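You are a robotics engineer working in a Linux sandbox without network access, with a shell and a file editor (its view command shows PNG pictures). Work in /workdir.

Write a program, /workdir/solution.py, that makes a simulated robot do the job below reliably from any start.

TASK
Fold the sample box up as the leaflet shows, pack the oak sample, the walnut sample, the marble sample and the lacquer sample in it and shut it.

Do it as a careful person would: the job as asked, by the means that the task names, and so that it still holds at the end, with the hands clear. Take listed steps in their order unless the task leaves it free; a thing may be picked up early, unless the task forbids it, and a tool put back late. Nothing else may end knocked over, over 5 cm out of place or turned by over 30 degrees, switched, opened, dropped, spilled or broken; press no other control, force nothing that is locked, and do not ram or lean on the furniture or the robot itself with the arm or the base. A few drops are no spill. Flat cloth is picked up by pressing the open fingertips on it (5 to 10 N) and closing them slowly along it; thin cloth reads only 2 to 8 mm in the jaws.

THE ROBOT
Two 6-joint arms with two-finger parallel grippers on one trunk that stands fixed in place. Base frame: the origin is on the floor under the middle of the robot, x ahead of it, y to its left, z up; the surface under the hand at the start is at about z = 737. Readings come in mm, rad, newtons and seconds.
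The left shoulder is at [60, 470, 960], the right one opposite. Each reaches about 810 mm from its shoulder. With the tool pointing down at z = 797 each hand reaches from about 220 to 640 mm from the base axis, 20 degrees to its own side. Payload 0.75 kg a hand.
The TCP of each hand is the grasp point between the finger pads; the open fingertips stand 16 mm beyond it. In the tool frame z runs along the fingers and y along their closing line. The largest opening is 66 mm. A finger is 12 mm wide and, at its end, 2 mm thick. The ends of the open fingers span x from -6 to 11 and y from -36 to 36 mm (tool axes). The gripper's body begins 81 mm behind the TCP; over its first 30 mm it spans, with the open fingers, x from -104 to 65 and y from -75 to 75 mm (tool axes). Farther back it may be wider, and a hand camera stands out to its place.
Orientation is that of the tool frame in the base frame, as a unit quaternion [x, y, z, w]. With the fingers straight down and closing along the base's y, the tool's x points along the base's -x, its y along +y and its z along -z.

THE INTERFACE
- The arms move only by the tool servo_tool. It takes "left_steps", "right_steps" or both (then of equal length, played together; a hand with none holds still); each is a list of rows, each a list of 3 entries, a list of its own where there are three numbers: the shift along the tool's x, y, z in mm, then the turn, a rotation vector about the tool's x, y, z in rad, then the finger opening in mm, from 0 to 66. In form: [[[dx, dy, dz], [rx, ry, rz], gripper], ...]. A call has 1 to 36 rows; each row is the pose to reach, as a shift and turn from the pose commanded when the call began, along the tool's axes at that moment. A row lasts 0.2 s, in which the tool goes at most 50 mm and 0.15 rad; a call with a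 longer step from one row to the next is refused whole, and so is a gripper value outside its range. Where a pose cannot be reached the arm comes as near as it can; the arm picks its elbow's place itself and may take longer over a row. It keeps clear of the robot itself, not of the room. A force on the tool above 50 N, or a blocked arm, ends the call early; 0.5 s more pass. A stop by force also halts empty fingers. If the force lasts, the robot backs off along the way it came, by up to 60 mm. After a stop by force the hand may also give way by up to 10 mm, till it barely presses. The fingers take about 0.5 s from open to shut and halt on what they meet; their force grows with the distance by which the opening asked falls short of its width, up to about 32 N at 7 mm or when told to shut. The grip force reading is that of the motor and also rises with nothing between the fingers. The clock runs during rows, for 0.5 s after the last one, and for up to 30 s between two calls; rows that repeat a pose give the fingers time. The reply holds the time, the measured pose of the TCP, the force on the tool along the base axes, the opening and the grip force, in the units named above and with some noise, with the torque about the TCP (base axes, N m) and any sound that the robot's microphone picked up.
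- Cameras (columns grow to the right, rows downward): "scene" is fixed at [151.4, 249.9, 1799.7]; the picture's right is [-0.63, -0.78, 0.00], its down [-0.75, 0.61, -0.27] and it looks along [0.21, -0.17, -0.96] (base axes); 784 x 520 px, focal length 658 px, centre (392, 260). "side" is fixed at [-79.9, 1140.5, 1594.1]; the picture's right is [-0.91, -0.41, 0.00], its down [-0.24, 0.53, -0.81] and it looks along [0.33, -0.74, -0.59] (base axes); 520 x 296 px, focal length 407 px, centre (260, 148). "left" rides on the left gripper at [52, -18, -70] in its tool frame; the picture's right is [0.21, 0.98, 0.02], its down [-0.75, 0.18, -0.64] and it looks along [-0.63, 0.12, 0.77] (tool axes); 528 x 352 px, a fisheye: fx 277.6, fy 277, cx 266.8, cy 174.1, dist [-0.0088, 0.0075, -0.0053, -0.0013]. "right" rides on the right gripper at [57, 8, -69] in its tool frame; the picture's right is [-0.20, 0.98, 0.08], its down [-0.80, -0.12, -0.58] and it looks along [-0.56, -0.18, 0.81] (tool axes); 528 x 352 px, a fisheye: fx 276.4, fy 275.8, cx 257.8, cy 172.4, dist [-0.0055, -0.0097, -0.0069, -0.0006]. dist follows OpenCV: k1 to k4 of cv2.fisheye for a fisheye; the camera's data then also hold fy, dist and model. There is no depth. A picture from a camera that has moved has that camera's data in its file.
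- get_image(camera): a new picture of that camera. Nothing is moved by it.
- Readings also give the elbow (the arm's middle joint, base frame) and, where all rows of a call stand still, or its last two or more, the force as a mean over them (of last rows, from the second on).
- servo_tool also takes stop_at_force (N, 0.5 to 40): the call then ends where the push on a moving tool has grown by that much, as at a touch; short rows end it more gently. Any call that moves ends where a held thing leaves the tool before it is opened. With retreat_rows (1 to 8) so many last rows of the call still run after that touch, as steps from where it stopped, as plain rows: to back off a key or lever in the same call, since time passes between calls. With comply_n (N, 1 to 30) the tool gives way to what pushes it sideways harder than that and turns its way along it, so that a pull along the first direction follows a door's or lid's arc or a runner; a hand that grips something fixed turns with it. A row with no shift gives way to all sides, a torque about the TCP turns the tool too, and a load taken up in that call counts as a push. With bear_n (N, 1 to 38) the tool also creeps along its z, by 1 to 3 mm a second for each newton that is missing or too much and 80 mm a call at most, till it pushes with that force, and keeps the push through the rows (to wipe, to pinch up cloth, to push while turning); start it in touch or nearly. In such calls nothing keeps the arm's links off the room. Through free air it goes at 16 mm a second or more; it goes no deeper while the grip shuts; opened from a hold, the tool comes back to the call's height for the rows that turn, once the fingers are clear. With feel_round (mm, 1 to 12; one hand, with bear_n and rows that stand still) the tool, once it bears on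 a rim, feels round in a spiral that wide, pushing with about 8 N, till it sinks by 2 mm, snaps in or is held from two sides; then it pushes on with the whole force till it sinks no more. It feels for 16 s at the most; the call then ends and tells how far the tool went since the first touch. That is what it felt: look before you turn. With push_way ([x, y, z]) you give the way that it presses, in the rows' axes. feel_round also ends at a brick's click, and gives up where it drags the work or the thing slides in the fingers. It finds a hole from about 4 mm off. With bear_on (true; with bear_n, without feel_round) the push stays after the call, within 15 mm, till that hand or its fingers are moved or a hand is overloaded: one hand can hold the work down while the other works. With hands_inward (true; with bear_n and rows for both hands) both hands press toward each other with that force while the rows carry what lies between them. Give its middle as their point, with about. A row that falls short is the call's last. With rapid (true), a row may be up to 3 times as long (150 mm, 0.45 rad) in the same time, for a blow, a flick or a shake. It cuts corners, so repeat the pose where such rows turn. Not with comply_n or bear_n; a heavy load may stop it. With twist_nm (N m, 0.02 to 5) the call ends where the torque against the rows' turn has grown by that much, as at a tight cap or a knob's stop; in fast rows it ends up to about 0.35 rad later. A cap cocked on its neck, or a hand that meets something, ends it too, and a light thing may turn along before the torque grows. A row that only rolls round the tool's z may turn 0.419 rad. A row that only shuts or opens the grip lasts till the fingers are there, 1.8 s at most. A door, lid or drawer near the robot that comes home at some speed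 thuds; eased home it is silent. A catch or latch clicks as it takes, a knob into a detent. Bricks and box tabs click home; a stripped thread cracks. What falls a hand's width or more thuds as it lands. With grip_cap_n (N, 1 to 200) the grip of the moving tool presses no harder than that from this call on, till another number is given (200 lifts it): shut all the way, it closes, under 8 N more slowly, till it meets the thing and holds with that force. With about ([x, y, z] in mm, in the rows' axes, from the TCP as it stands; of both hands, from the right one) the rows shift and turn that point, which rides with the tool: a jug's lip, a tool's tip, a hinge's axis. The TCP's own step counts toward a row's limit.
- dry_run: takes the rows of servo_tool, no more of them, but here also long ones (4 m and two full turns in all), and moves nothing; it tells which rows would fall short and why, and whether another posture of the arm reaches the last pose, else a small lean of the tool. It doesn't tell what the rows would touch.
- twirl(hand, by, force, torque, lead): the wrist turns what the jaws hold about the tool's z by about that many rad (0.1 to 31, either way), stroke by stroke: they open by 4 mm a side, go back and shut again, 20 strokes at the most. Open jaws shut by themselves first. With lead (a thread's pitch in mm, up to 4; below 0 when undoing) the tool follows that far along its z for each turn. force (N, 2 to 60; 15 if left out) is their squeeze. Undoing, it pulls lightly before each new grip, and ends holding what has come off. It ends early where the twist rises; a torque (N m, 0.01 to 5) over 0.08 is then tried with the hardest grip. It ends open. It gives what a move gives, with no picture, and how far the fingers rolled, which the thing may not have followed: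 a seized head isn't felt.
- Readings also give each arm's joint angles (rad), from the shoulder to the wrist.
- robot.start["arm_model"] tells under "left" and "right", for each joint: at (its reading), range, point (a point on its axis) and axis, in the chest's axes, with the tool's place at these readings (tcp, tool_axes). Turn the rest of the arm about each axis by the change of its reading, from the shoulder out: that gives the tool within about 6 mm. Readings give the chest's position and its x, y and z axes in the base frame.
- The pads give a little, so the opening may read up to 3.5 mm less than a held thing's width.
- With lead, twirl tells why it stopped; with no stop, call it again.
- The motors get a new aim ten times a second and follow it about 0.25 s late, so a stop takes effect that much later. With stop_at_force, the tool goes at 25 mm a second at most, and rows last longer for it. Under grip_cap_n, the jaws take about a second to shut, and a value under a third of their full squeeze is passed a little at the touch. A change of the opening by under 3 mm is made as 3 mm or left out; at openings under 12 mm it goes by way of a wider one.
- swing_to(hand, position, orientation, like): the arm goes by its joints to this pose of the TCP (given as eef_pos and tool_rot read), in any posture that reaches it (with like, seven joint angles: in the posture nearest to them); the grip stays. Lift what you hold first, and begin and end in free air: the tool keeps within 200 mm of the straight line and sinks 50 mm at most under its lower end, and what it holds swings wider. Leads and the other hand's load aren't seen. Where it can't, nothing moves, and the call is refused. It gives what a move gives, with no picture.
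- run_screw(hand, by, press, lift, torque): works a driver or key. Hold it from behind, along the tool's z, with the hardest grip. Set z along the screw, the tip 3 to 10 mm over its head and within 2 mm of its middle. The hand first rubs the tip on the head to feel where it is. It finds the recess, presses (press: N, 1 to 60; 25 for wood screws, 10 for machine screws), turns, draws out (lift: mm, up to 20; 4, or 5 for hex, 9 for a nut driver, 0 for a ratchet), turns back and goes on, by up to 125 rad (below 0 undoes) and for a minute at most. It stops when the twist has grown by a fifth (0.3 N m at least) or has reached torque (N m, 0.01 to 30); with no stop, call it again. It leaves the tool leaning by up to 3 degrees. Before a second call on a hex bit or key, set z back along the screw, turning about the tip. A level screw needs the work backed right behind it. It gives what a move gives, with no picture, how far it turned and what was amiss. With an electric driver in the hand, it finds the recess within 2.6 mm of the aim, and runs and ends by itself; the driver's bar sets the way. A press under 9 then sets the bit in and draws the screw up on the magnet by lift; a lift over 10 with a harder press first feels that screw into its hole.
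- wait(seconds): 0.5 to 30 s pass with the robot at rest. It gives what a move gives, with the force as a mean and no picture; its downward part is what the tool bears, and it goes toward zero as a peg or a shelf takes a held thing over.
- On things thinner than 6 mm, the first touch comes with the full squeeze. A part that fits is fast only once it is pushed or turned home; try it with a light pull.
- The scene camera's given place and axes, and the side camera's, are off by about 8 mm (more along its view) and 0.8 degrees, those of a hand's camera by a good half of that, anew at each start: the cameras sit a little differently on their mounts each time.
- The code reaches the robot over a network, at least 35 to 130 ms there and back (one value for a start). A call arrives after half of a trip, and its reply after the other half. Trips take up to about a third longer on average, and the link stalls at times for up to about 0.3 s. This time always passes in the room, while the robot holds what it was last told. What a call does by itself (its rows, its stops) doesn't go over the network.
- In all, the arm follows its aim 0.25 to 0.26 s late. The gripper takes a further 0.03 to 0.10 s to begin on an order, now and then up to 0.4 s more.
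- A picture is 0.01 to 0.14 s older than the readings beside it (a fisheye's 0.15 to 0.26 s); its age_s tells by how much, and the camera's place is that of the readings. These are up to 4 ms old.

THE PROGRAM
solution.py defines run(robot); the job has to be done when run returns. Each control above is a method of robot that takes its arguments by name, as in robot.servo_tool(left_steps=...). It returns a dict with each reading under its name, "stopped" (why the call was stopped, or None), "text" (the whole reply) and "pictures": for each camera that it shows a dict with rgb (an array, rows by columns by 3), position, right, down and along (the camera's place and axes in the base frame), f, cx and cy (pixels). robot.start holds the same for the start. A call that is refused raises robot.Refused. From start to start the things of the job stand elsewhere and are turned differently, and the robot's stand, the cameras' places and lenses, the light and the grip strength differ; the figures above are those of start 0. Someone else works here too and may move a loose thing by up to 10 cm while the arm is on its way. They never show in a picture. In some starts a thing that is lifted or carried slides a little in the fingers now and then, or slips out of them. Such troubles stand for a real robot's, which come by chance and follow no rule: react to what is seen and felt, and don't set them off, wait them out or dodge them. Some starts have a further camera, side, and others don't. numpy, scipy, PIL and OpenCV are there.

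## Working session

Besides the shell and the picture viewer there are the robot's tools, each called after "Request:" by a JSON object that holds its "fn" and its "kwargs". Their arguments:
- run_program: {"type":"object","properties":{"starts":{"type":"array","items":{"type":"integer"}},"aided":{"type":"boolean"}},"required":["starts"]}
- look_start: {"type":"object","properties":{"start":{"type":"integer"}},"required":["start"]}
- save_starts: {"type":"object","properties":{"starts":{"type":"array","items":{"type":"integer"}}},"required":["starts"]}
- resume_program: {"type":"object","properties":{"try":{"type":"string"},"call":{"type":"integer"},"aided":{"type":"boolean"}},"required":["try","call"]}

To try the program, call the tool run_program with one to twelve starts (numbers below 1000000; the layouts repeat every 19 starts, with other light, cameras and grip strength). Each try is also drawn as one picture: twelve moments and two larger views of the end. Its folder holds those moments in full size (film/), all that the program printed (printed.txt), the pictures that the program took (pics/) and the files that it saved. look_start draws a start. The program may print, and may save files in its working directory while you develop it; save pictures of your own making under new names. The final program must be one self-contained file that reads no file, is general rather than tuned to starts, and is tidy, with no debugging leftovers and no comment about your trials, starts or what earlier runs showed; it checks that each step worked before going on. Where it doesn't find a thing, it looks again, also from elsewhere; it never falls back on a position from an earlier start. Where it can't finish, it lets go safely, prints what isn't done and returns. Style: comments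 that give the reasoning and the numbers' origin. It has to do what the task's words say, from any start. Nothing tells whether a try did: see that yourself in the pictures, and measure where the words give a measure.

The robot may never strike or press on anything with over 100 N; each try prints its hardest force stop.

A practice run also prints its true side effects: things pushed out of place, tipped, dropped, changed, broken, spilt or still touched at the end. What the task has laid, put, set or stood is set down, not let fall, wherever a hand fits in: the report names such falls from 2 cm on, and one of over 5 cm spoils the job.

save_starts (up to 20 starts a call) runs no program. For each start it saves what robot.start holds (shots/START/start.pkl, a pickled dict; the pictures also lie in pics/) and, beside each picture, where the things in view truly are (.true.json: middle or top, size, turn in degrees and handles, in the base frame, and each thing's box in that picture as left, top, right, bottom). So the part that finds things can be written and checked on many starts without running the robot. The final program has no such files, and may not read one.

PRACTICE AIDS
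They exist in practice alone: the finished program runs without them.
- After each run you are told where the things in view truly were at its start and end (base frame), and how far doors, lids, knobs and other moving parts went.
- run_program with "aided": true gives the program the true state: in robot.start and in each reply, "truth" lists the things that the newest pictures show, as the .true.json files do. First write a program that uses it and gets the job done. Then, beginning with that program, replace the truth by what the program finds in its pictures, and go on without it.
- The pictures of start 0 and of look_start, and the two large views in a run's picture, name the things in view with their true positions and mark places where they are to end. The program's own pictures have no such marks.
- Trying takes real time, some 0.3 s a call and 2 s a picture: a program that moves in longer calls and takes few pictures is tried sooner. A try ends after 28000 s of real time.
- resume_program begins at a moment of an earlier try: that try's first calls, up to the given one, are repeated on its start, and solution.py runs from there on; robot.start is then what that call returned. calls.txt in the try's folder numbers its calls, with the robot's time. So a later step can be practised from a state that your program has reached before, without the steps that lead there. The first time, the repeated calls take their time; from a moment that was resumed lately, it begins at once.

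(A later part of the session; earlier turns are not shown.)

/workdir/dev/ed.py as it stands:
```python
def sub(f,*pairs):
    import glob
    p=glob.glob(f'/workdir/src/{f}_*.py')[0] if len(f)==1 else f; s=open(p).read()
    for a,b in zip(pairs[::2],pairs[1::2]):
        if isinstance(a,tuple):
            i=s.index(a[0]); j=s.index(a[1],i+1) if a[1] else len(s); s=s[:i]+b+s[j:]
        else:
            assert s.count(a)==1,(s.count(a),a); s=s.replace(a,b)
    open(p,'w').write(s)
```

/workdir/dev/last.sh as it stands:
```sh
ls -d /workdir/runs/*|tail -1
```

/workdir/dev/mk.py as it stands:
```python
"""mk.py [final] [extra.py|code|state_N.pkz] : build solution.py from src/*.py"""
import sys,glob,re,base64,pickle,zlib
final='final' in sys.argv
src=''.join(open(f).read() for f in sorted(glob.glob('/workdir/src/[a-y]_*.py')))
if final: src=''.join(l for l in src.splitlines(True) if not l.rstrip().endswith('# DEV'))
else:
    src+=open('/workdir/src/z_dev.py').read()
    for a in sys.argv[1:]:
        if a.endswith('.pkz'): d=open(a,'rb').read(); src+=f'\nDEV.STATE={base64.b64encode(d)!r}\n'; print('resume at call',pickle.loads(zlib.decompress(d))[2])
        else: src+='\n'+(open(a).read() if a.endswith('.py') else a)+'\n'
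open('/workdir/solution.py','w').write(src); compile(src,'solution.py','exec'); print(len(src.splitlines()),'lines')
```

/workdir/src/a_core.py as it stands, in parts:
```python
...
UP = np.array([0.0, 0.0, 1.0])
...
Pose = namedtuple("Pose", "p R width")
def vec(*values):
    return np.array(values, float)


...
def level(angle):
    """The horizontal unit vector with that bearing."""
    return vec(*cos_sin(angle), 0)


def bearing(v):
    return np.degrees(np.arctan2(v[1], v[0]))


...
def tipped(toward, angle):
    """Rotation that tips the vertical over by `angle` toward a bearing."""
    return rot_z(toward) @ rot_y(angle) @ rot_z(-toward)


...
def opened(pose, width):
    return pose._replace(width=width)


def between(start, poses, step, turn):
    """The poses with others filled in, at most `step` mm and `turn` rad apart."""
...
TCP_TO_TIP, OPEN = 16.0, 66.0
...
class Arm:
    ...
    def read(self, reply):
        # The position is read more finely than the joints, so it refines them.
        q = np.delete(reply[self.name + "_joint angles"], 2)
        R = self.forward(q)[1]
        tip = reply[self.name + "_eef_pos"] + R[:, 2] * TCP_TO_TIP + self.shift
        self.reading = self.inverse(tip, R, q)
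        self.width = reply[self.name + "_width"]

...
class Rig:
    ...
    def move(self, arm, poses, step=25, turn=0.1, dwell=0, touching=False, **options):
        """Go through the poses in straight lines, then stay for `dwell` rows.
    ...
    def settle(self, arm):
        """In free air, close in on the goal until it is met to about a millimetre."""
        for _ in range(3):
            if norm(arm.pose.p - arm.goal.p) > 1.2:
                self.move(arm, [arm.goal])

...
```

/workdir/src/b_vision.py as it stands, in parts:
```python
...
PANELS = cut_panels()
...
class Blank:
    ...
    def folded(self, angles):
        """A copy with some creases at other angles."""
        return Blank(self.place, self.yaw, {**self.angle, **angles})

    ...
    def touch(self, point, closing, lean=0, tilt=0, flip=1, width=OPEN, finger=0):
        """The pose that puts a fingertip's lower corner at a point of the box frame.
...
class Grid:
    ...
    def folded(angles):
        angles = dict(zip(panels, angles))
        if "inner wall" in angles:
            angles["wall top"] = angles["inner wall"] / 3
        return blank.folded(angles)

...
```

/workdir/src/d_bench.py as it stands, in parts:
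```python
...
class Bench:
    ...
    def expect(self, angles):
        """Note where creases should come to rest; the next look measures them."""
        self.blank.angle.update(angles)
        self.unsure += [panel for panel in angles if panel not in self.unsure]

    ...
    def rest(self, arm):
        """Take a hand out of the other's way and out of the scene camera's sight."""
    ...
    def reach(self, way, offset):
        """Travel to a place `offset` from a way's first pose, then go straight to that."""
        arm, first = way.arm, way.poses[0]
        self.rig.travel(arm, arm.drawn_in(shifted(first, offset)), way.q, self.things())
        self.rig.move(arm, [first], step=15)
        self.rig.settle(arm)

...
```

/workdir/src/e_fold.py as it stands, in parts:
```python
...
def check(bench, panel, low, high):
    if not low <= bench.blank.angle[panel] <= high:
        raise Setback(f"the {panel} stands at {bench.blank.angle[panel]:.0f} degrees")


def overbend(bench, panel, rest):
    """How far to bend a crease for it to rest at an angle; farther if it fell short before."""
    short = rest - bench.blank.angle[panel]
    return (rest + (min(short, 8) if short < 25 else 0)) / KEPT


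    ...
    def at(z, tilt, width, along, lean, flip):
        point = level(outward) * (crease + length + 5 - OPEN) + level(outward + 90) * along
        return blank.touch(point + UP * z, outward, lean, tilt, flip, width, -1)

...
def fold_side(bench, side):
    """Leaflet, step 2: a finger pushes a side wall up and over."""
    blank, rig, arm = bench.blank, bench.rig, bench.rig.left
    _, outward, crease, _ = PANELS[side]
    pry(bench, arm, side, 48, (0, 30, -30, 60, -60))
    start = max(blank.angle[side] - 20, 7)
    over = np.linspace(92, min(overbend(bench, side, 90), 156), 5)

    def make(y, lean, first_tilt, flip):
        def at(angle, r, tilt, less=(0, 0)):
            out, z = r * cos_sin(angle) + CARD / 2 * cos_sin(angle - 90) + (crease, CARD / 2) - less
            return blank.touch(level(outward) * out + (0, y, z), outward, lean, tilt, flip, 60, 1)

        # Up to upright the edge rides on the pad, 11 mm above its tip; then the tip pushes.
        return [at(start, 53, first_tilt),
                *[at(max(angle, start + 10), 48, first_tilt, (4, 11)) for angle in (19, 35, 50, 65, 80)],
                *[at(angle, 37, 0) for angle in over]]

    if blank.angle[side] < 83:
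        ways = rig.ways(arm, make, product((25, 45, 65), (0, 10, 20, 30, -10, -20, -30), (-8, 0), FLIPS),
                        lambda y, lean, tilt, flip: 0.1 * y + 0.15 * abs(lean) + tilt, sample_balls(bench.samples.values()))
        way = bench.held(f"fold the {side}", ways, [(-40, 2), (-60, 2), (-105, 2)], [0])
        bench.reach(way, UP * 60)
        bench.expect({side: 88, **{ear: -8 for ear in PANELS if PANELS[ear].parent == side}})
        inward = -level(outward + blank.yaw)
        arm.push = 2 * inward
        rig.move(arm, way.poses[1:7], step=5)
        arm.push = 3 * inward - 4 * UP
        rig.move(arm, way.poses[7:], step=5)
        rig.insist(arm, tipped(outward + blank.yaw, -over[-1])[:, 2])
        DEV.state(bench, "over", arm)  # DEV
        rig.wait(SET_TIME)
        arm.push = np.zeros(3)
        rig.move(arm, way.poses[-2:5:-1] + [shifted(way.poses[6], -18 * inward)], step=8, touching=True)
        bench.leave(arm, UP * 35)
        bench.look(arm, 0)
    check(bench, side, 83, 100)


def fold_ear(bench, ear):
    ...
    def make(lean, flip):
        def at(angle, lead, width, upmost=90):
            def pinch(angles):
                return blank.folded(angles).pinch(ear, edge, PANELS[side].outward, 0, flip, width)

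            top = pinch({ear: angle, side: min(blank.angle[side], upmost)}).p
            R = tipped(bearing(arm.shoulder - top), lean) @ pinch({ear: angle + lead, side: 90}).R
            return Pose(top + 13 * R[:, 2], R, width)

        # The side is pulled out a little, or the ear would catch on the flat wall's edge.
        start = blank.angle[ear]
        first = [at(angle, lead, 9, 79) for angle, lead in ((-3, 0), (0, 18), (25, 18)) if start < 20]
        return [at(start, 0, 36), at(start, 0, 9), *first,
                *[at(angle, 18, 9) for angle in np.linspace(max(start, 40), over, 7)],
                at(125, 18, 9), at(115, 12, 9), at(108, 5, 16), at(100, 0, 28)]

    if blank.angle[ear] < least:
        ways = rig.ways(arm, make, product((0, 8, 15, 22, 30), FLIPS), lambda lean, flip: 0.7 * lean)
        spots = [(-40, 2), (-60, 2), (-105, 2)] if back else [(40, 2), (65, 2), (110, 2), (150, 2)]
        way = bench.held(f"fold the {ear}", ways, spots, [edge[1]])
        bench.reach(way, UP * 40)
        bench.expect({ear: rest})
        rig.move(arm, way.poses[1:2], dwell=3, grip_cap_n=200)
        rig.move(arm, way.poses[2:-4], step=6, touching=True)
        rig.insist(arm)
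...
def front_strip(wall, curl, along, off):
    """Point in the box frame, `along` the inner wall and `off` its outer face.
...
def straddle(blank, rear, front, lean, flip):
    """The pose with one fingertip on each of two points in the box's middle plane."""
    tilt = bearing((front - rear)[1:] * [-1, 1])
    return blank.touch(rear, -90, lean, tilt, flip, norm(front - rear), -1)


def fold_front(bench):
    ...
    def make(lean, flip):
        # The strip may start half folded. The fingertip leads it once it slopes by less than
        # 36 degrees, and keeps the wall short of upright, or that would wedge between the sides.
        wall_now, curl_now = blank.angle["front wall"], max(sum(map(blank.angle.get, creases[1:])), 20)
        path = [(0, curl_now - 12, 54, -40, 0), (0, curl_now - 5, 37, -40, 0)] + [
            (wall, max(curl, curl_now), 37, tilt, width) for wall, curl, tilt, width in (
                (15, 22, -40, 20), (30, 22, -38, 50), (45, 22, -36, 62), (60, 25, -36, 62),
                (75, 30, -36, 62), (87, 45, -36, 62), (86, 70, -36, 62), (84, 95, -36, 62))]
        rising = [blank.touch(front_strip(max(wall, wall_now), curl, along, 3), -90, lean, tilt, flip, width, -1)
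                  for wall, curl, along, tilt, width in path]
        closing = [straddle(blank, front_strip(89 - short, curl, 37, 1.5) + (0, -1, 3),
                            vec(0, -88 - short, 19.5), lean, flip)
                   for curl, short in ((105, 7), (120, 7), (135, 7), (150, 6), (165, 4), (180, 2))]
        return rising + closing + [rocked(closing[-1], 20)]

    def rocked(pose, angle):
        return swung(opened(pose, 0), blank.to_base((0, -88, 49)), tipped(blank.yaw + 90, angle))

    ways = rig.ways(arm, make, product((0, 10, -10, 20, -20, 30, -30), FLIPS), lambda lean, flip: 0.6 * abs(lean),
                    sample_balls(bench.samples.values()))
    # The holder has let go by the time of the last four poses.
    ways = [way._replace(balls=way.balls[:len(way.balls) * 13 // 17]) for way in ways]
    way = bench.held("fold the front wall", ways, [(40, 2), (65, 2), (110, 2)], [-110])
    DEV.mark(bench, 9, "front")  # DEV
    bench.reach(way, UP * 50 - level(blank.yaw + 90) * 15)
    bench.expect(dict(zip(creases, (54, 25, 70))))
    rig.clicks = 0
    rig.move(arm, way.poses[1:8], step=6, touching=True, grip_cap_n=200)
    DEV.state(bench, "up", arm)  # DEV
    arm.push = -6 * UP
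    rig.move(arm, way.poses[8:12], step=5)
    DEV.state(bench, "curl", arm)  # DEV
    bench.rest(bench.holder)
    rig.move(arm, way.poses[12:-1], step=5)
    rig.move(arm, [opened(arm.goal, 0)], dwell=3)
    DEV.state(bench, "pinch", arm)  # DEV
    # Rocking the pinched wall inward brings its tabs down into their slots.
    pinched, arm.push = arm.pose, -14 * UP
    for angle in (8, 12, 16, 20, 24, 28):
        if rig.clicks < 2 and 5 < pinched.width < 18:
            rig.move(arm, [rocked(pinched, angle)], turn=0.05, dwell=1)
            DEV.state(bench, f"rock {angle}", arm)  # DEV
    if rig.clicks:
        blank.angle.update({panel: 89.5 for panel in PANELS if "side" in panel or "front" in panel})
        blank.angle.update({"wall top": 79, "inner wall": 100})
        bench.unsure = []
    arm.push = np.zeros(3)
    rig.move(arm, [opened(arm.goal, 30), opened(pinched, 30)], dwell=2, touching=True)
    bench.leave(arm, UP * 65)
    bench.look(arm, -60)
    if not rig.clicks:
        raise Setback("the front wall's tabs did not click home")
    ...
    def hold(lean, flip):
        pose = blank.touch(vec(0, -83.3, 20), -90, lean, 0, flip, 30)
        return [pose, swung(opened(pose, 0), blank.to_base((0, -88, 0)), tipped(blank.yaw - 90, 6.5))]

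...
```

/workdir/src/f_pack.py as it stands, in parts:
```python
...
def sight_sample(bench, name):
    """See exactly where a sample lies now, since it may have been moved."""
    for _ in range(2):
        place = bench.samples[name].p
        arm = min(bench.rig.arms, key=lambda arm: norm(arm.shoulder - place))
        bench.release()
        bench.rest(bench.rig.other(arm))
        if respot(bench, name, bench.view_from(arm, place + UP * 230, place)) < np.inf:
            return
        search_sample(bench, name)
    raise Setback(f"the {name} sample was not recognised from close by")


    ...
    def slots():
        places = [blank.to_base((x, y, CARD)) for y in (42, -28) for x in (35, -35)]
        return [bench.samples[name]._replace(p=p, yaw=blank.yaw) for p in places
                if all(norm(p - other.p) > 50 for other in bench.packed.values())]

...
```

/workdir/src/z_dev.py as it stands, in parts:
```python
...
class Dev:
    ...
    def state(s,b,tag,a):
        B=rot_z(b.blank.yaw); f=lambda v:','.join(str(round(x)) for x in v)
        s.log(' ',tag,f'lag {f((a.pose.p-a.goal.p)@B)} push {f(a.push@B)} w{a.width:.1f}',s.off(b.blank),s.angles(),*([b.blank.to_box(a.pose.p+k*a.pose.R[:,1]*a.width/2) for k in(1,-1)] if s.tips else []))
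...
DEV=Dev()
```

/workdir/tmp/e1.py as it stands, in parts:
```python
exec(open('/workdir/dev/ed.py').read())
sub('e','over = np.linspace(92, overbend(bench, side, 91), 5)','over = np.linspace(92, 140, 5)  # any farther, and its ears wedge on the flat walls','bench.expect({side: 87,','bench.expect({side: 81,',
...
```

```bash
cd /workdir
python3 - <<'E'
exec(open('/workdir/dev/ed.py').read())
sub('a','''        for _ in range(3):
            short = arm.goal.p''','''        for _ in range(2):
            short = arm.goal.p''')
sub('e','over = np.linspace(92, min(overbend(bench, side, 90), 156), 5)','over = np.linspace(92, 138, 5)  # from about 130 on, its ears wedge on the flat walls',
 'if blank.angle[side] < 83:','if blank.angle[side] < 73:','check(bench, side, 83, 100)','check(bench, side, 73, 100)',
 'bench.expect({side: 88, **{ear: -8 for ear','bench.expect({side: 79, **{ear: blank.angle[ear] for ear',
 ('        def at(angle, lead, width, upmost=90):','    if blank.angle[ear] < least:'),'''        def at(angle, lead, width, side_at=blank.angle[side]):
            def pinch(angles):
                return blank.folded(angles).pinch(ear, edge, PANELS[side].outward, 0, flip, width)

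            top = pinch({ear: angle, side: side_at}).p
            R = tipped(bearing(arm.shoulder - top), lean) @ pinch({ear: angle + lead, side: 90}).R
            return Pose(top + 13 * R[:, 2], R, width)

        # The side is first pulled out a little, or the ear would catch on the flat wall's edge.
        # Last it is drawn upright, as friction then keeps it 5 degrees steeper.
        start = blank.angle[ear]
        first = [at(angle, lead, 9, 73) for angle, lead in ((-3, 0), (0, 18), (25, 18)) if start < 20]
        return [at(start, 0, 36), at(start, 0, 9), *first,
                *[at(angle, 18, 9) for angle in np.linspace(max(start, 40), over, 7)],
                at(135, 18, 9, 90), at(115, 12, 9, 90), at(108, 5, 16, 88), at(100, 0, 28, 85)]

''',
('''    arm.push = -6 * UP
    rig.move(arm, way.poses[8:12]''','    if rig.clicks:\n'),'''    # The ears are in the way till they have been pressed down. The jaws must wait for that,
    # or the fingertip would slide up to the crease, where it has no leverage.
    arm.push = -6 * UP
    for pose in way.poses[8:-1]:
        if pose is way.poses[-5]:
            bench.rest(bench.holder)
        for part in between(arm.goal, [pose], 6, 0.1):
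            rig.move(arm, [part])
            arm.push[2] = np.clip(arm.push[2] + 0.7 * (part.p[2] - arm.pose.p[2]), -22, -4)
        DEV.state(bench, "curl", arm)  # DEV
    rig.move(arm, [opened(arm.goal, 0)], dwell=3)
    DEV.state(bench, "pinch", arm)  # DEV
    # Rocking the shut jaws inward drags the inner wall down till its tabs click into their
    # slots. Rocking back, they slip and get a tighter hold.
    pinched, arm.push = arm.pose, -14 * UP
    for angle in (12, -6, 6, 12, 17, 22, -6, 8, 16, 22, 28):
        if rig.clicks < 2 and 5 < pinched.width < 21:
            rig.move(arm, [rocked(pinched, angle)], turn=0.05, dwell=1)
            DEV.state(bench, f"rock {angle}", arm)  # DEV
''')
E
python3 dev/mk.py runs/071_start14/front.pkz "DEV.patience=1;DEV.last=9"
```

```text
resume at call 376
2260 lines
```

Request:
{"fn": "resume_program", "kwargs": {"try": "071_start14", "call": 376, "aided": true}}

```text
start 14: the program ran to its end; ended at 919 s after 40 calls; force stops 0; side effects: none; picture: runs/074_start14/film.png
truly, at the start (base frame, mm): sample box middle [399.0, 244.0, 738.0], turned 7.0 degrees; oak sample middle [419.0, -22.0, 746.0], turned 65.0 degrees; sample box inside top [399.0, 246.0, 740.0], turned 7.0 degrees; walnut sample middle [294.0, -173.0, 746.0], turned -64.0 degrees; marble sample middle [284.0, -68.0, 746.0], turned 9.0 degrees; lacquer sample middle [429.0, -147.0, 746.0], turned 75.0 degrees; sample box front wall middle [413.0, 134.0, 738.0], turned to -0.0 degrees (shut 90.0, open 0.0); sample box wall top middle [417.0, 107.0, 738.0], turned to -0.0 degrees (shut 90.0, open 0.0); sample box left front ear middle [299.0, 118.0, 738.0], turned to -0.0 degrees (shut 90.0, open 0.0); sample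 box inner wall middle [420.0, 80.0, 738.0], turned to 0.0 degrees (shut 90.0, open 0.0); sample box left side middle [285.0, 229.0, 738.0], turned to 0.0 degrees (shut 90.0, open 0.0); sample box right front ear middle [528.0, 147.0, 738.0], turned to -0.0 degrees (shut 90.0, open 0.0); sample box right side middle [514.0, 259.0, 738.0], turned to 0.0 degrees (shut 90.0, open 0.0); sample box back wall middle [385.0, 354.0, 738.0], turned to -0.0 degrees (shut 90.0, open 0.0); sample box left back ear middle [271.0, 339.0, 738.0], turned to 0.0 degrees (shut 90.0, open 0.0); sample box right back ear middle [500.0, 368.0, 738.0], turned to 0.0 degrees (shut 90.0, open 0.0)
truly, at the end (base frame, mm): sample box middle [385.0, -42.0, 738.0], turned -2.0 degrees; oak sample middle [610.0, -298.0, 746.0], turned 108.0 degrees; sample box inside top [385.0, -40.0, 740.0], turned -2.0 degrees; walnut sample middle [289.0, -289.0, 746.0], turned -52.0 degrees; marble sample middle [490.0, -308.0, 746.0], turned -69.0 degrees; lacquer sample middle [548.0, -228.0, 746.0], turned 116.0 degrees; sample box lid flap middle [398.0, 275.0, 738.0], turned to 0.0 degrees (shut 90.0, open 0.0); sample box left lid wing middle [288.0, 181.0, 738.0], turned to 0.0 degrees (shut 90.0, open 0.0); sample box wall top middle [382.0, -125.0, 787.0], turned to 80.2 degrees (shut 90.0, open 0.0); sample box left front ear middle [319.0, -123.0, 763.0], turned to 89.6 degrees (shut 90.0, open 0.0); sample box lid middle [394.0, 174.0, 738.0], turned to 0.0 degrees (shut 90.0, open 0.0); sample box front wall middle [382.0, -129.0, 762.0], turned to 89.5 degrees (shut 90.0, open 0.0); sample box inner wall middle [382.0, -122.0, 764.0], turned to 98.8 degrees (shut 90.0, open 0.0); sample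 box right lid wing middle [499.0, 173.0, 738.0], turned to 0.2 degrees (shut 90.0, open 0.0); sample box left side middle [293.0, -38.0, 762.0], turned to 88.9 degrees (shut 90.0, open 0.0); sample box left back ear middle [323.0, 42.0, 763.0], turned to 93.1 degrees (shut 90.0, open 0.0)
truly, parts that move: sample box front wall turns from 90 (shut) to 0 (open) degrees: -0 at the start, -0 to 90.6 on the way, 89.5 at the end; sample box wall top turns from 90 (shut) to 0 (open) degrees: -0 at the start, -0 to 81.8 on the way, 80.2 at the end; sample box left front ear turns from 90 (shut) to 0 (open) degrees: -0 at the start, -0 to 97.8 on the way, 89.6 at the end; sample box inner wall turns from 90 (shut) to 0 (open) degrees: 0 at the start, 0 to 126.9 on the way, 98.8 at the end; sample box left side turns from 90 (shut) to 0 (open) degrees: 0 at the start, 0 to 88.9 on the way, 88.9 at the end; sample box right front ear turns from 90 (shut) to 0 (open) degrees: -0 at the start, -0 to 92.2 on the way, 89.6 at the end; sample box right side turns from 90 (shut) to 0 (open) degrees: 0 at the start, 0 to 88.9 on the way, 88.9 at the end; sample box back wall turns from 90 (shut) to 0 (open) degrees: -0 at the start, -2.4 to 1 on the way, -0 at the end
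```

```bash
cd /workdir && cut -c1-150 $(dev/last.sh)/log.txt | grep -vE "shut|held f|plan|goal"
```

```text
#376 ===== 9 fold and lock the front wall t=0
#381   up lag 1,0,2 push 0,0,0 w61.5 err 0,-4,0,-1 FW=83 WT=14 IW=33 RS=76 LS=72 RFE=88 LFE=88 RBE=92 LBE=93
#384   curl lag 1,0,0 push 0,0,-6 w62.0 err 0,-4,0,-1 FW=81 WT=19 IW=55
#387   curl lag 1,5,6 push 0,0,-14 w63.0 err 0,-4,0,-1 FW=87 WT=15 IW=63 RFE=92 LFE=98
#388   curl lag 1,7,7 push 0,0,-19 w56.0 err -1,-4,0,-1 WT=13 IW=70 LS=74
#390   curl lag 1,7,12 push 0,0,-22 w49.5 err -1,-4,0,0 WT=10 IW=80 LS=76 RFE=90
#394   curl lag 1,7,10 push 0,0,-22 w42.8 err -1,-3,0,0 tilt1 FW=84 WT=8 IW=102 RS=82 LS=83 LFE=93
#395 !! servo_tool stopped in row 2 (right hand): the held thing left the tool; the commanded pose is now the measured one
#397   curl lag -4,-4,-9 push 0,0,-8 w30.5 err 4,5,0,-1 FW=90 WT=24 IW=126 RS=86 LS=86 LFE=90
#399 !! servo_tool stopped in row 1 (right hand): the held thing left the tool; the commanded pose is now the measured one
#400   curl lag -2,-4,-6 push 0,0,-4 w20.8 err 3,7,0,-1 WT=37 IW=123
#402   curl lag -2,-4,-7 push 0,0,-4 w11.0 err 2,5,0,0 WT=52
#403   pinch lag -2,-4,-7 push 0,0,-4 w8.2 err 1,3,0,0 tilt1 WT=57
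#404   rock 12 lag 0,5,-1 push 0,0,-14 w11.8 err 1,4,0,0 WT=72 IW=108
#405   rock -6 lag -1,-6,-1 push 0,0,-14 w8.0 err 2,6,0,0 tilt4 WT=59 IW=120
#406   rock 6 lag -1,2,-2 push 0,0,-14 w9.0 err 2,6,0,0 WT=69 IW=111
#407   rock 12 lag -1,4,-2 push 0,0,-14 w12.0 err 2,6,0,0 WT=78 IW=102 RS=89 LS=89
#408 !! servo_tool heard: click, click
#408   rock 17 lag -1,5,-2 push 0,0,-14 w14.8 err 2,6,0,0 tilt1 WT=82 IW=99
#415   look 0.84 [385. -44.] -3 err 0,-2,0,-1 
#415 ===== 10 raise the back wall t=914
```

```bash
cd /workdir && python3 - <<'E'
exec(open('/workdir/dev/ed.py').read())
sub('e',('''        # The strip may start half folded.''','''        return rising + closing'''),'''        # The strip may start half folded. The fingertip leads it once it slopes by less than
        # 36 degrees, and keeps the wall short of upright, or that would wedge between the sides.
        wall_now, curl_now = blank.angle["front wall"], max(sum(map(blank.angle.get, creases[1:])), 20)
        path = [(0, curl_now - 12, 54, -40, 0), (0, curl_now - 5, 37, -40, 0)] + [
            (wall, max(curl, curl_now), 37, tilt, width) for wall, curl, tilt, width in (
                (15, 22, -40, 20), (30, 22, -38, 50), (45, 22, -36, 62), (60, 25, -36, 62),
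                (75, 30, -36, 62), (87, 45, -36, 62), (86, 70, -36, 62), (84, 95, -36, 62))]
        rising = [blank.touch(front_strip(max(wall, wall_now), curl, along, 3), -90, lean, tilt, flip, width, -1)
                  for wall, curl, along, tilt, width in path]
        if curl_now > 95:  # a push on the inner wall would only curl it more: push the wall itself
            rising = [blank.touch(front_strip(wall, 0, -27, 1.5), -90, lean, -40, flip, OPEN, 1)
                      for wall in np.linspace(wall_now - 10, 80, len(path))]
        closing = [straddle(blank, front_strip(89 - short, max(curl, curl_now), 37, 1.5) + (0, -1, 3),
                            vec(0, -88 - short, 19.5), lean, flip)
                   for curl, short in ((105, 7), (120, 7), (135, 7), (150, 6), (165, 4), (180, 2))]
''','bench.reach(way, UP * 50 - level(blank.yaw + 90) * 15)','bench.reach(way, -55 * way.poses[0].R[:, 2])')
E
python3 dev/mk.py runs/069_start14/front.pkz "DEV.patience=3"
```

```text
resume at call 496
2263 lines
```

Request:
{"fn": "resume_program", "kwargs": {"try": "069_start14", "call": 496, "aided": true}}

```text
start 14: the program ran to its end; ended at 1374 s after 153 calls; force stops 0; side effects: none; picture: runs/075_start14/film.png
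truly, at the start (base frame, mm): sample box middle [399.0, 244.0, 738.0], turned 7.0 degrees; oak sample middle [419.0, -22.0, 746.0], turned 65.0 degrees; sample box inside top [399.0, 246.0, 740.0], turned 7.0 degrees; walnut sample middle [294.0, -173.0, 746.0], turned -64.0 degrees; marble sample middle [284.0, -68.0, 746.0], turned 9.0 degrees; lacquer sample middle [429.0, -147.0, 746.0], turned 75.0 degrees; sample box front wall middle [413.0, 134.0, 738.0], turned to -0.0 degrees (shut 90.0, open 0.0); sample box wall top middle [417.0, 107.0, 738.0], turned to -0.0 degrees (shut 90.0, open 0.0); sample box left front ear middle [299.0, 118.0, 738.0], turned to -0.0 degrees (shut 90.0, open 0.0); sample box inner wall middle [420.0, 80.0, 738.0], turned to 0.0 degrees (shut 90.0, open 0.0); sample box left side middle [285.0, 229.0, 738.0], turned to 0.0 degrees (shut 90.0, open 0.0); sample box right front ear middle [528.0, 147.0, 738.0], turned to -0.0 degrees (shut 90.0, open 0.0); sample box right side middle [514.0, 259.0, 738.0], turned to 0.0 degrees (shut 90.0, open 0.0); sample box back wall middle [385.0, 354.0, 738.0], turned to -0.0 degrees (shut 90.0, open 0.0); sample box left back ear middle [271.0, 339.0, 738.0], turned to 0.0 degrees (shut 90.0, open 0.0); sample box right back ear middle [500.0, 368.0, 738.0], turned to 0.0 degrees (shut 90.0, open 0.0)
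truly, at the end (base frame, mm): sample box middle [388.0, -44.0, 738.0], turned -1.0 degrees; oak sample middle [610.0, -298.0, 746.0], turned 108.0 degrees; sample box inside top [388.0, -42.0, 740.0], turned -1.0 degrees; walnut sample middle [289.0, -289.0, 746.0], turned -52.0 degrees; marble sample middle [490.0, -308.0, 746.0], turned -69.0 degrees; lacquer sample middle [548.0, -228.0, 746.0], turned 116.0 degrees; sample box lid flap middle [395.0, 273.0, 738.0], turned to 0.7 degrees (shut 90.0, open 0.0); sample box wall top middle [385.0, -161.0, 779.0], turned to 32.5 degrees (shut 90.0, open 0.0); sample box left lid wing middle [287.0, 178.0, 738.0], turned to 0.0 degrees (shut 90.0, open 0.0); sample box inner wall middle [386.0, -139.0, 791.0], turned to 75.2 degrees (shut 90.0, open 0.0); sample box left front ear middle [317.0, -128.0, 768.0], turned to 85.8 degrees (shut 90.0, open 0.0); sample box front wall middle [385.0, -146.0, 757.0], turned to 51.5 degrees (shut 90.0, open 0.0); sample box lid middle [393.0, 172.0, 738.0], turned to 0.0 degrees (shut 90.0, open 0.0); sample box right front ear middle [451.0, -130.0, 766.0], turned to 87.0 degrees (shut 90.0, open 0.0); sample box right lid wing middle [499.0, 173.0, 738.0], turned to -0.0 degrees (shut 90.0, open 0.0); sample box left side middle [291.0, -42.0, 762.0], turned to 76.5 degrees (shut 90.0, open 0.0)
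truly, parts that move: sample box front wall turns from 90 (shut) to 0 (open) degrees: -0 at the start, -0.1 to 91.6 on the way, 51.5 at the end; sample box wall top turns from 90 (shut) to 0 (open) degrees: -0 at the start, -0 to 69.9 on the way, 32.5 at the end; sample box left front ear turns from 90 (shut) to 0 (open) degrees: -0 at the start, -0 to 104.8 on the way, 85.8 at the end; sample box inner wall turns from 90 (shut) to 0 (open) degrees: 0 at the start, 0 to 131.6 on the way, 75.2 at the end; sample box left side turns from 90 (shut) to 0 (open) degrees: 0 at the start, 0 to 90.1 on the way, 76.5 at the end; sample box right front ear turns from 90 (shut) to 0 (open) degrees: -0 at the start, -0 to 97.6 on the way, 87 at the end; sample box right side turns from 90 (shut) to 0 (open) degrees: 0 at the start, 0 to 90.2 on the way, 82.5 at the end; sample box back wall turns from 90 (shut) to 0 (open) degrees: -0 at the start, -1.7 to 6.2 on the way, -0 at the end
Could not fold and lock the front wall: no hand reaches to push the blank.
```

```bash
cd /workdir && cut -c1-150 $(dev/last.sh)/log.txt | grep -vE "shut [0-9]|held f|plan|goal"
```

```text
#496 ===== 8 fold the left front ear t=0
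#496 ===== 9 fold and lock the front wall t=0
#501   up lag 0,-3,-1 push 0,0,0 w66.0 err 1,-1,0,0 FW=67 WT=33 IW=70 RS=82 LS=78 RFE=87 LFE=97 RBE=92 LBE=93
#502   curl lag 0,-4,-2 push 0,0,-5 w66.0 err 1,-1,0,0 LFE=99
#503   curl lag 0,-5,-2 push 0,0,-4 w66.0 err 1,-1,0,0 FW=71 LFE=102
#506   curl lag 0,2,4 push 0,0,-7 w54.0 err 1,-1,0,0 FW=79 WT=30 IW=68 LFE=99
#508   curl lag 0,4,7 push 0,0,-16 w49.8 err 1,-1,0,0 FW=82 WT=18 IW=83 LS=80
#510 !! servo_tool stopped in row 11 (right hand): the held thing left the tool; the commanded pose is now the measured one
#514   curl lag 1,2,6 push 0,0,-22 w41.8 err 1,-1,0,-1 FW=77 IW=100 RS=86 LS=88 LFE=93
#516   curl lag 1,4,3 push 0,0,-22 w32.2 err 1,-1,0,-1 FW=84 WT=16 IW=118 RS=90 RFE=89 LFE=89
#517 !! servo_tool stopped in row 1 (right hand): the held thing left the tool; the commanded pose is now the measured one
#519   curl lag -4,-8,-12 push 0,0,-4 w20.0 err -1,11,-1,-1 tilt2 FW=90 WT=52 IW=114 RS=88
#521   curl lag -1,-5,-7 push 0,0,-4 w10.8 err -4,6,-1,0 tilt4 WT=58 IW=119 BW=2
#522   pinch lag 0,-5,-6 push 0,0,-4 w9.5 err -4,6,0,0 tilt4 
#523   rock 12 lag -1,5,0 push 0,0,-14 w11.0 err -3,8,0,0 tilt4 BW=4
#524   rock -6 lag -2,-11,-10 push 0,0,-14 w8.2 err -2,13,0,-1 tilt6 BW=-2
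#525   rock 6 lag -3,-4,-8 push 0,0,-14 w8.8 err -2,12,0,0 tilt1 WT=62 IW=117 BW=1
#526   rock 12 lag -1,1,0 push 0,0,-14 w9.5 err -3,11,0,-1 tilt4 BW=4
#527   rock 17 lag 0,3,1 push 0,0,-14 w12.5 err -3,10,0,-1 tilt5 
#528   rock 22 lag 0,5,4 push 0,0,-14 w15.5 err -3,10,0,-1 tilt5 
#529   rock -6 lag -3,-11,-10 push 0,0,-14 w8.2 err -2,12,0,0 tilt6 WT=58 IW=121 BW=-2
#530   rock 8 lag -2,-3,-6 push 0,0,-14 w9.0 err -3,12,0,0 tilt2 WT=64 IW=116 BW=2
#531   rock 16 lag 0,3,2 push 0,0,-14 w11.5 err -4,10,0,-1 tilt5 BW=5
#532   rock 22 lag 1,4,2 push 0,0,-14 w15.8 err -4,10,0,-1 tilt5 
#533   rock 28 lag 1,7,5 push 0,0,-14 w19.0 err -4,10,0,-1 tilt6 WT=62
#540   look 0.96 [399. -66.] 1 err 1,-1,0,0 FW=52 WT=32(est 38) IW=75(est 70) BW=-0 RS=83 LS=77 RFE=87 LFE=86
#540 SETBACK the front wall's tabs did not click home
#545   look 0.94 [400. -66.] 1 err 2,-1,0,0 WT=32(est 37) IW=75(est 70)
#561   pushed [120. 170.] to [399. -54.] 6 lag 3,-1,3 push 0,0,0 w65.5 err 4,-6,0,-4 
#566   look 0.93 [396. -61.] 5 err 0,-2,0,0 WT=32(est 38) IW=75(est 70)
#580   pushed [-122.  174.] to [395. -48.] -0 lag 0,-2,1 push 0,0,0 w65.5 err -3,-8,0,4 
#585   look 0.98 [400. -54.] 0 err 1,-1,0,-1 WT=32(est 38) IW=75(est 70)
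#594   pushed [92.  7.] to [392. -49.] 0 lag 2,0,2 push 0,0,0 w65.5 err 8,-4,0,0 
#600   look 0.95 [384. -52.] -1 err 1,-1,0,0 WT=32(est 38) IW=75(est 70)
#610   pushed [-92. 106.] to [389. -48.] -3 lag 0,-2,0 push 0,0,0 w65.5 err -4,-4,0,2 
#616   look 0.67 [388. -51.] -3 err 0,-2,0,0 IW=75(est 70)
#625   pushed [120. 170.] to [388. -44.] -0 lag 1,0,1 push 0,0,0 w65.5 err 2,-6,0,-3 
#630   look 0.98 [386. -46.] -1 err 1,-1,0,-1 WT=32(est 38) IW=75(est 70)
#638   pushed [-92. 101.] to [391. -41.] -2 lag 2,-2,3 push 0,0,0 w65.5 err -2,-1,0,0 
#643   look 0.97 [389. -45.] -2 err 1,-1,0,-1 WT=32(est 38) IW=75(est 70)
#643 SETBACK no hand reaches to push the blank
#648   look 0.97 [389. -45.] -2 err 1,-1,0,-1 WT=32(est 38) IW=75(est 70)
#648 SETBACK no hand reaches to push the blank
```

```bash
cd /workdir && cat src/f_pack.py
```

```text
# ---------------------------------------------------------------- making room and packing

# Where the box is worked on: first well within the left hand's reach, then within the
# right's (about 590 mm from a shoulder at this height). `borne` are the points of the box
# frame that need the table under them there: where fingers press and where samples lie.
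Place = namedtuple("Place", "x y yaw borne")
LEFT_PLACE = Place(406, 70, 0, mirrored([(40, -60), (95, 0), (95, 60), (10, 200)]))
RIGHT_PLACE = Place(392, -35, 0, mirrored([(10, -140), (60, -60), (60, 87), (10, 300)]))
# The middle of the blank's area, and the area's mean distance from there.
DRAG_MIDDLE, DRAG_RADIUS = vec(0, 68, 0), 160


def take_stock(bench):
    """Find the blank, the table, the leaflet's stand and the samples."""
    for arm in bench.rig.arms:
        bench.rest(arm)
    views = [bench.picture()] + [bench.view_from(arm, vec(330, 250 * arm.side, 1170),
                                                 vec(420, 150 * arm.side, TABLE_Z)) for arm in bench.rig.arms]
    for view in views:
        view.learn_colours(WORK_AREA.at_height(TABLE_Z))
    search_blank(views, bench.blank)
    # Views from different heights and rolls tell the joints' errors apart.
    views = bench.survey([(250, 330, 0), (70, 380, -80), (-100, 330, -130),
                          (-280, 380, 0), (-100, 300, 80), (70, 280, 130)])
    scene = bench.picture()
    if place_fixed_camera(scene, bench.blank):
        bench.scene_camera = scene.p, scene.R
        scene.develop()
        views.append(scene)
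    bench.table = Table(views, bench.blank)
    bench.rig.obstacles = bench.table.obstacles
    found = spot_samples(views, bench.table, bench.blank, SAMPLE_AREA)
    bench.samples = name_samples(found, list(SAMPLE_COLOURS))
    for name in SAMPLE_COLOURS:
        if name not in bench.samples:
            search_sample(bench, name)


def search_sample(bench, name):
    """Look over the whole table for a sample, with more cameras each time."""
    views = []
    for arm, y in ((None, 0), (bench.rig.right, -300), (bench.rig.right, -50),
                   (bench.rig.left, 100), (bench.rig.left, 400)):
        for idle in bench.rig.arms:
            if idle is not arm:
                bench.rest(idle)
        views.append(bench.view_from(arm, vec(430, y, 1130), vec(430, y, TABLE_Z)) if arm else bench.picture())
        found = name_samples(spot_samples(views, bench.table, bench.blank, SAMPLE_AREA),
                             [other for other in SAMPLE_COLOURS if other not in bench.packed])
        if name in found:
            bench.samples.update(found)
            return
    raise Setback(f"the {name} sample was not found")


def respot(bench, name, view):
    """Update a sample from a close view; tells how far it lay from where it was thought."""
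    old = bench.samples[name].p
    found = spot_samples([view], bench.table, bench.blank, Grid(old[:2] - 75, old[:2] + 76, 1.5))
    found = [sample for sample in found if norm(sample.p - old) < 35]
    if not found:
        DEV.log("respot failed", name, found)  # DEV
        return np.inf
    bench.samples[name] = found[0]
    DEV.sample(name, found[0], old)  # DEV
    return norm(found[0].p - old)


def sight_sample(bench, name):
    """See exactly where a sample lies now, since it may have been moved."""
    for _ in range(2):
        place = bench.samples[name].p
        arm = min(bench.rig.arms, key=lambda arm: norm(arm.shoulder - place))
        bench.release()
        bench.rest(bench.rig.other(arm))
        if respot(bench, name, bench.view_from(arm, place + UP * 230, place)) < np.inf:
            return
        search_sample(bench, name)
    raise Setback(f"the {name} sample was not recognised from close by")


def working_place(bench, wanted):
    """The blank as near to a wanted place as the table and the leaflet's stand allow."""
    table, z = bench.table, bench.blank.place[2]
    flat = Blank((0, 0, 0), 0).rim()[0]
    borne = np.pad(wanted.borne, [(0, 0), (0, 1)])
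    changes = sorted(product(range(-16, 81, 8), range(-24, 161, 8), range(-12, 45, 4)),
                     key=lambda change: norm(vec(*change) * [1.3 if change[0] > 0 else 3, 1, 2.5]))
    for change in changes:
        x, y, yaw = np.add(wanted[:3], change)
        blank = Blank((x, y, z), yaw)
        if (table.read(table.inside, blank.to_base(borne)).min() >= 8
                and table.read(table.from_stand, blank.to_base(flat)).min() >= 25):
            return blank
    raise GiveUp("the table has no room for the blank within reach of both hands")


def distance_map(mask):
    return WORK_AREA.cell * ndimage.distance_transform_edt(mask == 0)


def pushes(bench, goal):
    """Pushes on the blank's edge, those that bring it nearest to `goal` first.

    A thing that drags on the table goes along the push and turns by the push's moment
    about its middle. Each push is a rim point's index and the blank's places on its way.
    """
    blank, table = bench.blank, bench.table
    rim, outward, _ = blank.rim()
    outline, samples = blank.to_box(rim[::3]), sample_balls(bench.samples.values())
    beside = table.read(distance_map(filled(WORK_AREA.uv(rim), WORK_AREA.shape)), rim + 14 * outward)
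    straight = norm(sum(np.roll(outward, k, axis=0) for k in (-1, 0, 1))) > 2.9

    def room(place):
        points = place.to_base(outline)
        return min(table.read(table.from_stand, points).min(), gap(np.pad(points, [(0, 0), (0, 1)]), samples),
                   table.read(table.inside, place.to_base(DRAG_MIDDLE)) - 70)

    def astray(place):
        # The edge toward the robot is the hardest to get at, so x counts most.
        off = (goal.to_base(DRAG_MIDDLE) - place.to_base(DRAG_MIDDLE)) * [2.5, 1, 0]
        return np.hypot(norm(off), np.radians(wrap(goal.yaw - place.yaw)) * DRAG_RADIUS)

    def finger_room(place, index):
        tip = place.to_base(RIM[index] + 8 * RIM_NORMAL[index])
        return min(table.read(table.inside, tip) - 8, tip[0] - PLATFORM_X - 30)

    found, least_room = [], min(room(blank), 6)
    for index in np.flatnonzero((rim[:, 2] < blank.place[2] + CARD) & straight & (beside > 9))[::3]:
        for slant in (0, 18, -18, 35, -35):  # within what the pad's friction holds
            force = -rot_z(slant) @ RIM_NORMAL[index]
            motion = force + np.cross(RIM[index] - DRAG_MIDDLE, force) * UP / DRAG_RADIUS
            places, step = [blank], motion / norm(motion) * np.clip(astray(blank) / 12, 3, 15)
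            while len(places) < 16 and finger_room(blank, index) > 0:
                place = places[-1].slid(step * [1, 1, 0], np.degrees(step[2] / DRAG_RADIUS), DRAG_MIDDLE)
                if astray(place) > astray(places[-1]) or finger_room(place, index) < 0 or room(place) < least_room:
                    break
                places.append(place)
            gain = astray(blank) - astray(places[-1])
            if gain > 2:
                found.append((gain * (1 - abs(slant) / 300), index, places))
    return [entry[1:] for entry in sorted(found, key=lambda entry: -entry[0])]


def push_blank(bench, goal):
    """Push the blank toward `goal` with the pad of a finger that slides on the table.

    Pressing on it would not do: the fingers grip card no better than the table does.
    """
    rig = bench.rig
    for index, places in pushes(bench, goal):
        def make(lean, flip):
            def at(place, off, z):
                point = RIM[index] * [1, 1, 0] + RIM_NORMAL[index] * off + UP * z
                return place.touch(point, bearing(RIM_NORMAL[index]), lean, -8, flip, OPEN, 1)

            return [at(places[0], 8, 10), at(places[0], 8, 0), *[at(place, 0, 0) for place in places]]

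        ways = [way for arm in rig.arms for way in rig.ways(
            arm, make, product((0, 15, -15, 30, -30, 42, -42), FLIPS), lambda lean, flip: 0.3 * abs(lean),
            bench.things() - [0, 0, 0, 8])]
        if ways:
            way = bench.alone("push the blank", ways)
            bench.reach(way, UP * 60)
            bench.skim(way.arm, way.poses[1:])
            DEV.state(bench, f"pushed {RIM[index][:2].round()} to {places[-1].place[:2].round()} {places[-1].yaw:.0f}", way.arm)  # DEV
            bench.leave(way.arm, UP * 70)
            bench.blank.place, bench.blank.yaw = places[-1].place, places[-1].yaw
            return bench.look(way.arm, 70)
    raise Setback("no hand reaches to push the blank")


def slide_box(bench, wanted, leeway):
    """Bring the box to a working place, unless it is within `leeway` mm of it."""
    blank, goal = bench.blank, working_place(bench, wanted)
    for _ in range(10):
        if max(norm(goal.place - blank.place), 3 * abs(wrap(goal.yaw - blank.yaw))) < leeway:
            return
        DEV.log("goal", goal.place, goal.yaw)  # DEV
        leeway = 10
        clear_samples(bench, [blank, goal, working_place(bench, RIGHT_PLACE)])
        push_blank(bench, goal)
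    raise Setback("the blank does not get to its place")


def clear_samples(bench, places):
    """Put aside the samples that lie where the blank will pass or the hands will work."""
    grid = WORK_AREA
    rims = [place.folded(bench.blank.angle).rim()[0] for place in places]
    swept = sum(filled(grid.uv(rim), grid.shape) for ends in zip(rims, rims[1:]) for rim in np.linspace(*ends, 12))
    # The hand that rolls the front wall up starts low in front of it.
    front = places[-1].to_base([(x, y, 0) for x, y in mirrored([(30, -300), (45, -180)])])
    cv2.fillConvexPoly(swept, grid.uv(front).astype(np.int32), 1)
    free = distance_map(swept)
    for name in sorted(bench.samples, key=lambda name: bench.samples[name].p[1]):
        if bench.table.read(free, sample_balls([bench.samples[name]])).min() < 26:
            sight_sample(bench, name)
            bring(bench, name, lambda: spare_places(bench, name, free))


def spare_places(bench, name, free):
    """Places to put a sample down, the handiest first; `free` maps the room there is."""
    table, sample = bench.table, bench.samples[name]
    others = sample_balls([other for other in bench.samples.values() if other is not sample])
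    places = []
    for p in WORK_AREA.at_height(table.z)[::2, ::2][((free > 42) & (table.inside > 36)
                                                     & (table.from_stand > 65))[::2, ::2]]:
        to_shoulder = min((arm.shoulder - p for arm in bench.rig.arms), key=norm)[:2]
        if p[0] > PLATFORM_X + 60 and 250 < norm(to_shoulder) < 660:
            # Lengthwise toward the shoulder, a leaning hand can take it from farther off.
            place = sample._replace(p=p, yaw=bearing(to_shoulder) + 90)
            jaws = np.column_stack([sample_points(place, [(-36, 0, 5), (36, 0, 5)]), (12, 12)])
            room = min(gap(np.vstack([sample_balls([place]), jaws]), others),
                       table.read(free, sample_balls([place])).min() - 24)
            if room > 8:
                places.append((0.1 * norm(p - sample.p) + 0.5 * max(norm(to_shoulder) - 560, 0)
                               - min(room, 16), place))
    return [place for _, place in sorted(places, key=lambda entry: entry[0])[:120:4]]


def carry_ways(bench, name, goal):
    """Ways to take a sample by its long sides and to put it down at `goal`."""
    blank, start, walls = bench.blank, bench.samples[name], bench.blank.balls()
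    others = [other for other in (*bench.samples.values(), *bench.packed.values()) if other is not start]

    def make(lean, tilt, flip, half_turns):
        def at(p, part, width):
            yaw = start.yaw + part * (wrap(2 * (goal.yaw - start.yaw)) / 2 + 180 * half_turns)
            return Blank(p, yaw).touch(UP * (4 + abs(tilt) / 3), 0, lean, tilt, flip, width)

        return [at(start.p + UP * 35, 0, OPEN), at(start.p, 0, OPEN),
                *[at(p, part, start.size[0]) for p, part in zip(places, parts)], at(goal.p, 1, start.size[0] + 6)]

    # It goes straight or else round the raised lid, and is turned on the last stretch.
    behind = min(blank.to_box(start.p)[1], 330)
    for detour in [[]] + [blank.to_base([(x, behind, 0), (x, 40, 0)]) for x in (-165, 165) if behind > 60]:
        corners = [start.p, *detour, goal.p]
        stretches = [np.linspace(a, b, int(norm(b - a) / 30) + 4) for a, b in zip(corners, corners[1:])]
        places = np.vstack(stretches)
        parts = np.r_[np.zeros(len(places) - len(stretches[-1])), np.linspace(0, 1, len(stretches[-1]))]
        # It is carried low, just over the other samples, and higher only to clear the walls.
        near_wall = cdist(places[:, :2], walls[walls[:, 2] < start.p[2] + 55, :2]).min(axis=1, initial=np.inf) < 70
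        places[:, 2] = start.p[2] + np.where(near_wall, 62, 30)
        if gap(np.column_stack([places + UP * 42, np.full(len(places), 45)]), walls) > 0:
            ways = [way for arm in bench.rig.arms for way in bench.rig.ways(
                arm, make, product((0, 12, -12, 24, -24, 36, -36), (0, 12, -12), FLIPS, (0, 1, -1)),
                lambda lean, tilt, flip, half_turns: 0.25 * abs(lean) + 1.5 * abs(tilt) + 2 * abs(half_turns),
                np.vstack([walls, sample_balls(others)]) - [0, 0, 0, 6])]
            if ways:
                return ways
    return []


def carry(bench, name, goal, ways):
    rig = bench.rig
    way = bench.alone(f"carry the {name} sample", ways)
    arm = way.arm
    bench.reach(way, UP * 30)
    if respot(bench, name, bench.picture(arm)) > 15:
        raise Setback(f"the {name} sample has moved")
    ways = [other for other in carry_ways(bench, name, goal)
            if other.arm is arm and abs(other.q - way.q).max() < 0.5]
    _, down, *carried, put = rig.best(ways, f"take the {name} sample").poses
    rig.move(arm, [shifted(down, UP * 22)], step=15)
    rig.settle(arm)
    rig.move(arm, [down], step=8)
    rig.settle(arm)
    rig.move(arm, [opened(down, 0)], dwell=4, touching=True, grip_cap_n=200)
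    DEV.state(bench, "gripped", arm)  # DEV
    width = arm.width
    if not 38 < width < 56:
        raise Setback(f"the {name} sample was not gripped")
    try:
        for stretch in (carried[:1], carried[1:], carried[-1:], [put]):
            rig.move(arm, [opened(pose, 0) for pose in stretch], step=12, touching=stretch[0] is put)
            if arm.width < width - 10:
                raise Setback(f"the {name} sample slipped out of the fingers")
    except Setback:
        if arm.width >= width - 10:  # still held, so it goes back to where it lay
            rig.move(arm, [opened(carried[0]._replace(p=vec(*carried[0].p[:2], arm.goal.p[2])), 0),
                           opened(down, 0)], step=12, touching=True)
        raise
    DEV.state(bench, "put", arm)  # DEV
    rig.move(arm, [opened(put, width + 10)], dwell=3, touching=True)
    bench.samples[name] = goal
    bench.leave(arm, UP * 65)
    DEV.sample(name, goal, goal.p)  # DEV


def bring(bench, name, goals):
    """Carry a sample to the first of `goals()` that a hand can; else draw it nearer first."""
    for _ in range(3):
        for goal in goals():
            ways = carry_ways(bench, name, goal)
            if ways:
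                return carry(bench, name, goal, ways)
        draw_nearer(bench, name)
        sight_sample(bench, name)
    raise Setback(f"no hand can carry the {name} sample")


def draw_nearer(bench, name):
    """Move a sample to a handier place or, if no hand can grip it, turn it.

    A hand reaches far only if it leans, which it can do along the sample's length. So
    the sample's near corner is pushed round till its end points at the shoulder.
    """
    rig, sample = bench.rig, bench.samples[name]
    free = distance_map(filled(WORK_AREA.uv(bench.blank.rim()[0]), WORK_AREA.shape))
    for goal in spare_places(bench, name, free):
        ways = carry_ways(bench, name, goal)
        if ways:
            return carry(bench, name, goal, ways)
    arm = min(rig.arms, key=lambda arm: norm(arm.shoulder - sample.p))
    corner = np.sign((arm.shoulder - sample.p) @ rot_z(sample.yaw))

    def make(lean, flip):
        return [Blank(sample.p, sample.yaw).touch(corner * (17, y, z), 90, lean, 0, flip, 0)
                for y, z in ((48, 30), (48, 5), (0, 5))]

    others = sample_balls([other for other in bench.samples.values() if other is not sample])
    way = bench.alone(f"turn the {name} sample", rig.ways(
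        arm, make, product((0, 20, -20, 35, -35, 50, -50), FLIPS), lambda lean, flip: 0.2 * abs(lean),
        np.vstack([bench.blank.balls(), others - [0, 0, 0, 8]])))
    bench.reach(way, UP * 30)
    rig.move(arm, way.poses[1:], step=6, touching=True)
    bench.samples[name] = sample._replace(yaw=sample.yaw - 55 * corner[0] * corner[1])
    return bench.leave(arm, UP * 60)


def pack(bench, name):
    """Put a sample on the box's floor, clear of where the flap and the wings come down."""
    blank = bench.blank
    sight_sample(bench, name)

    def slots():
        places = [blank.to_base((x, y, CARD)) for y in (42, -28) for x in (35, -35)]
        return [bench.samples[name]._replace(p=p, yaw=blank.yaw) for p in places
                if all(norm(p - other.p) > 50 for other in bench.packed.values())]

    bring(bench, name, slots)
    bench.packed[name] = bench.samples.pop(name)
```

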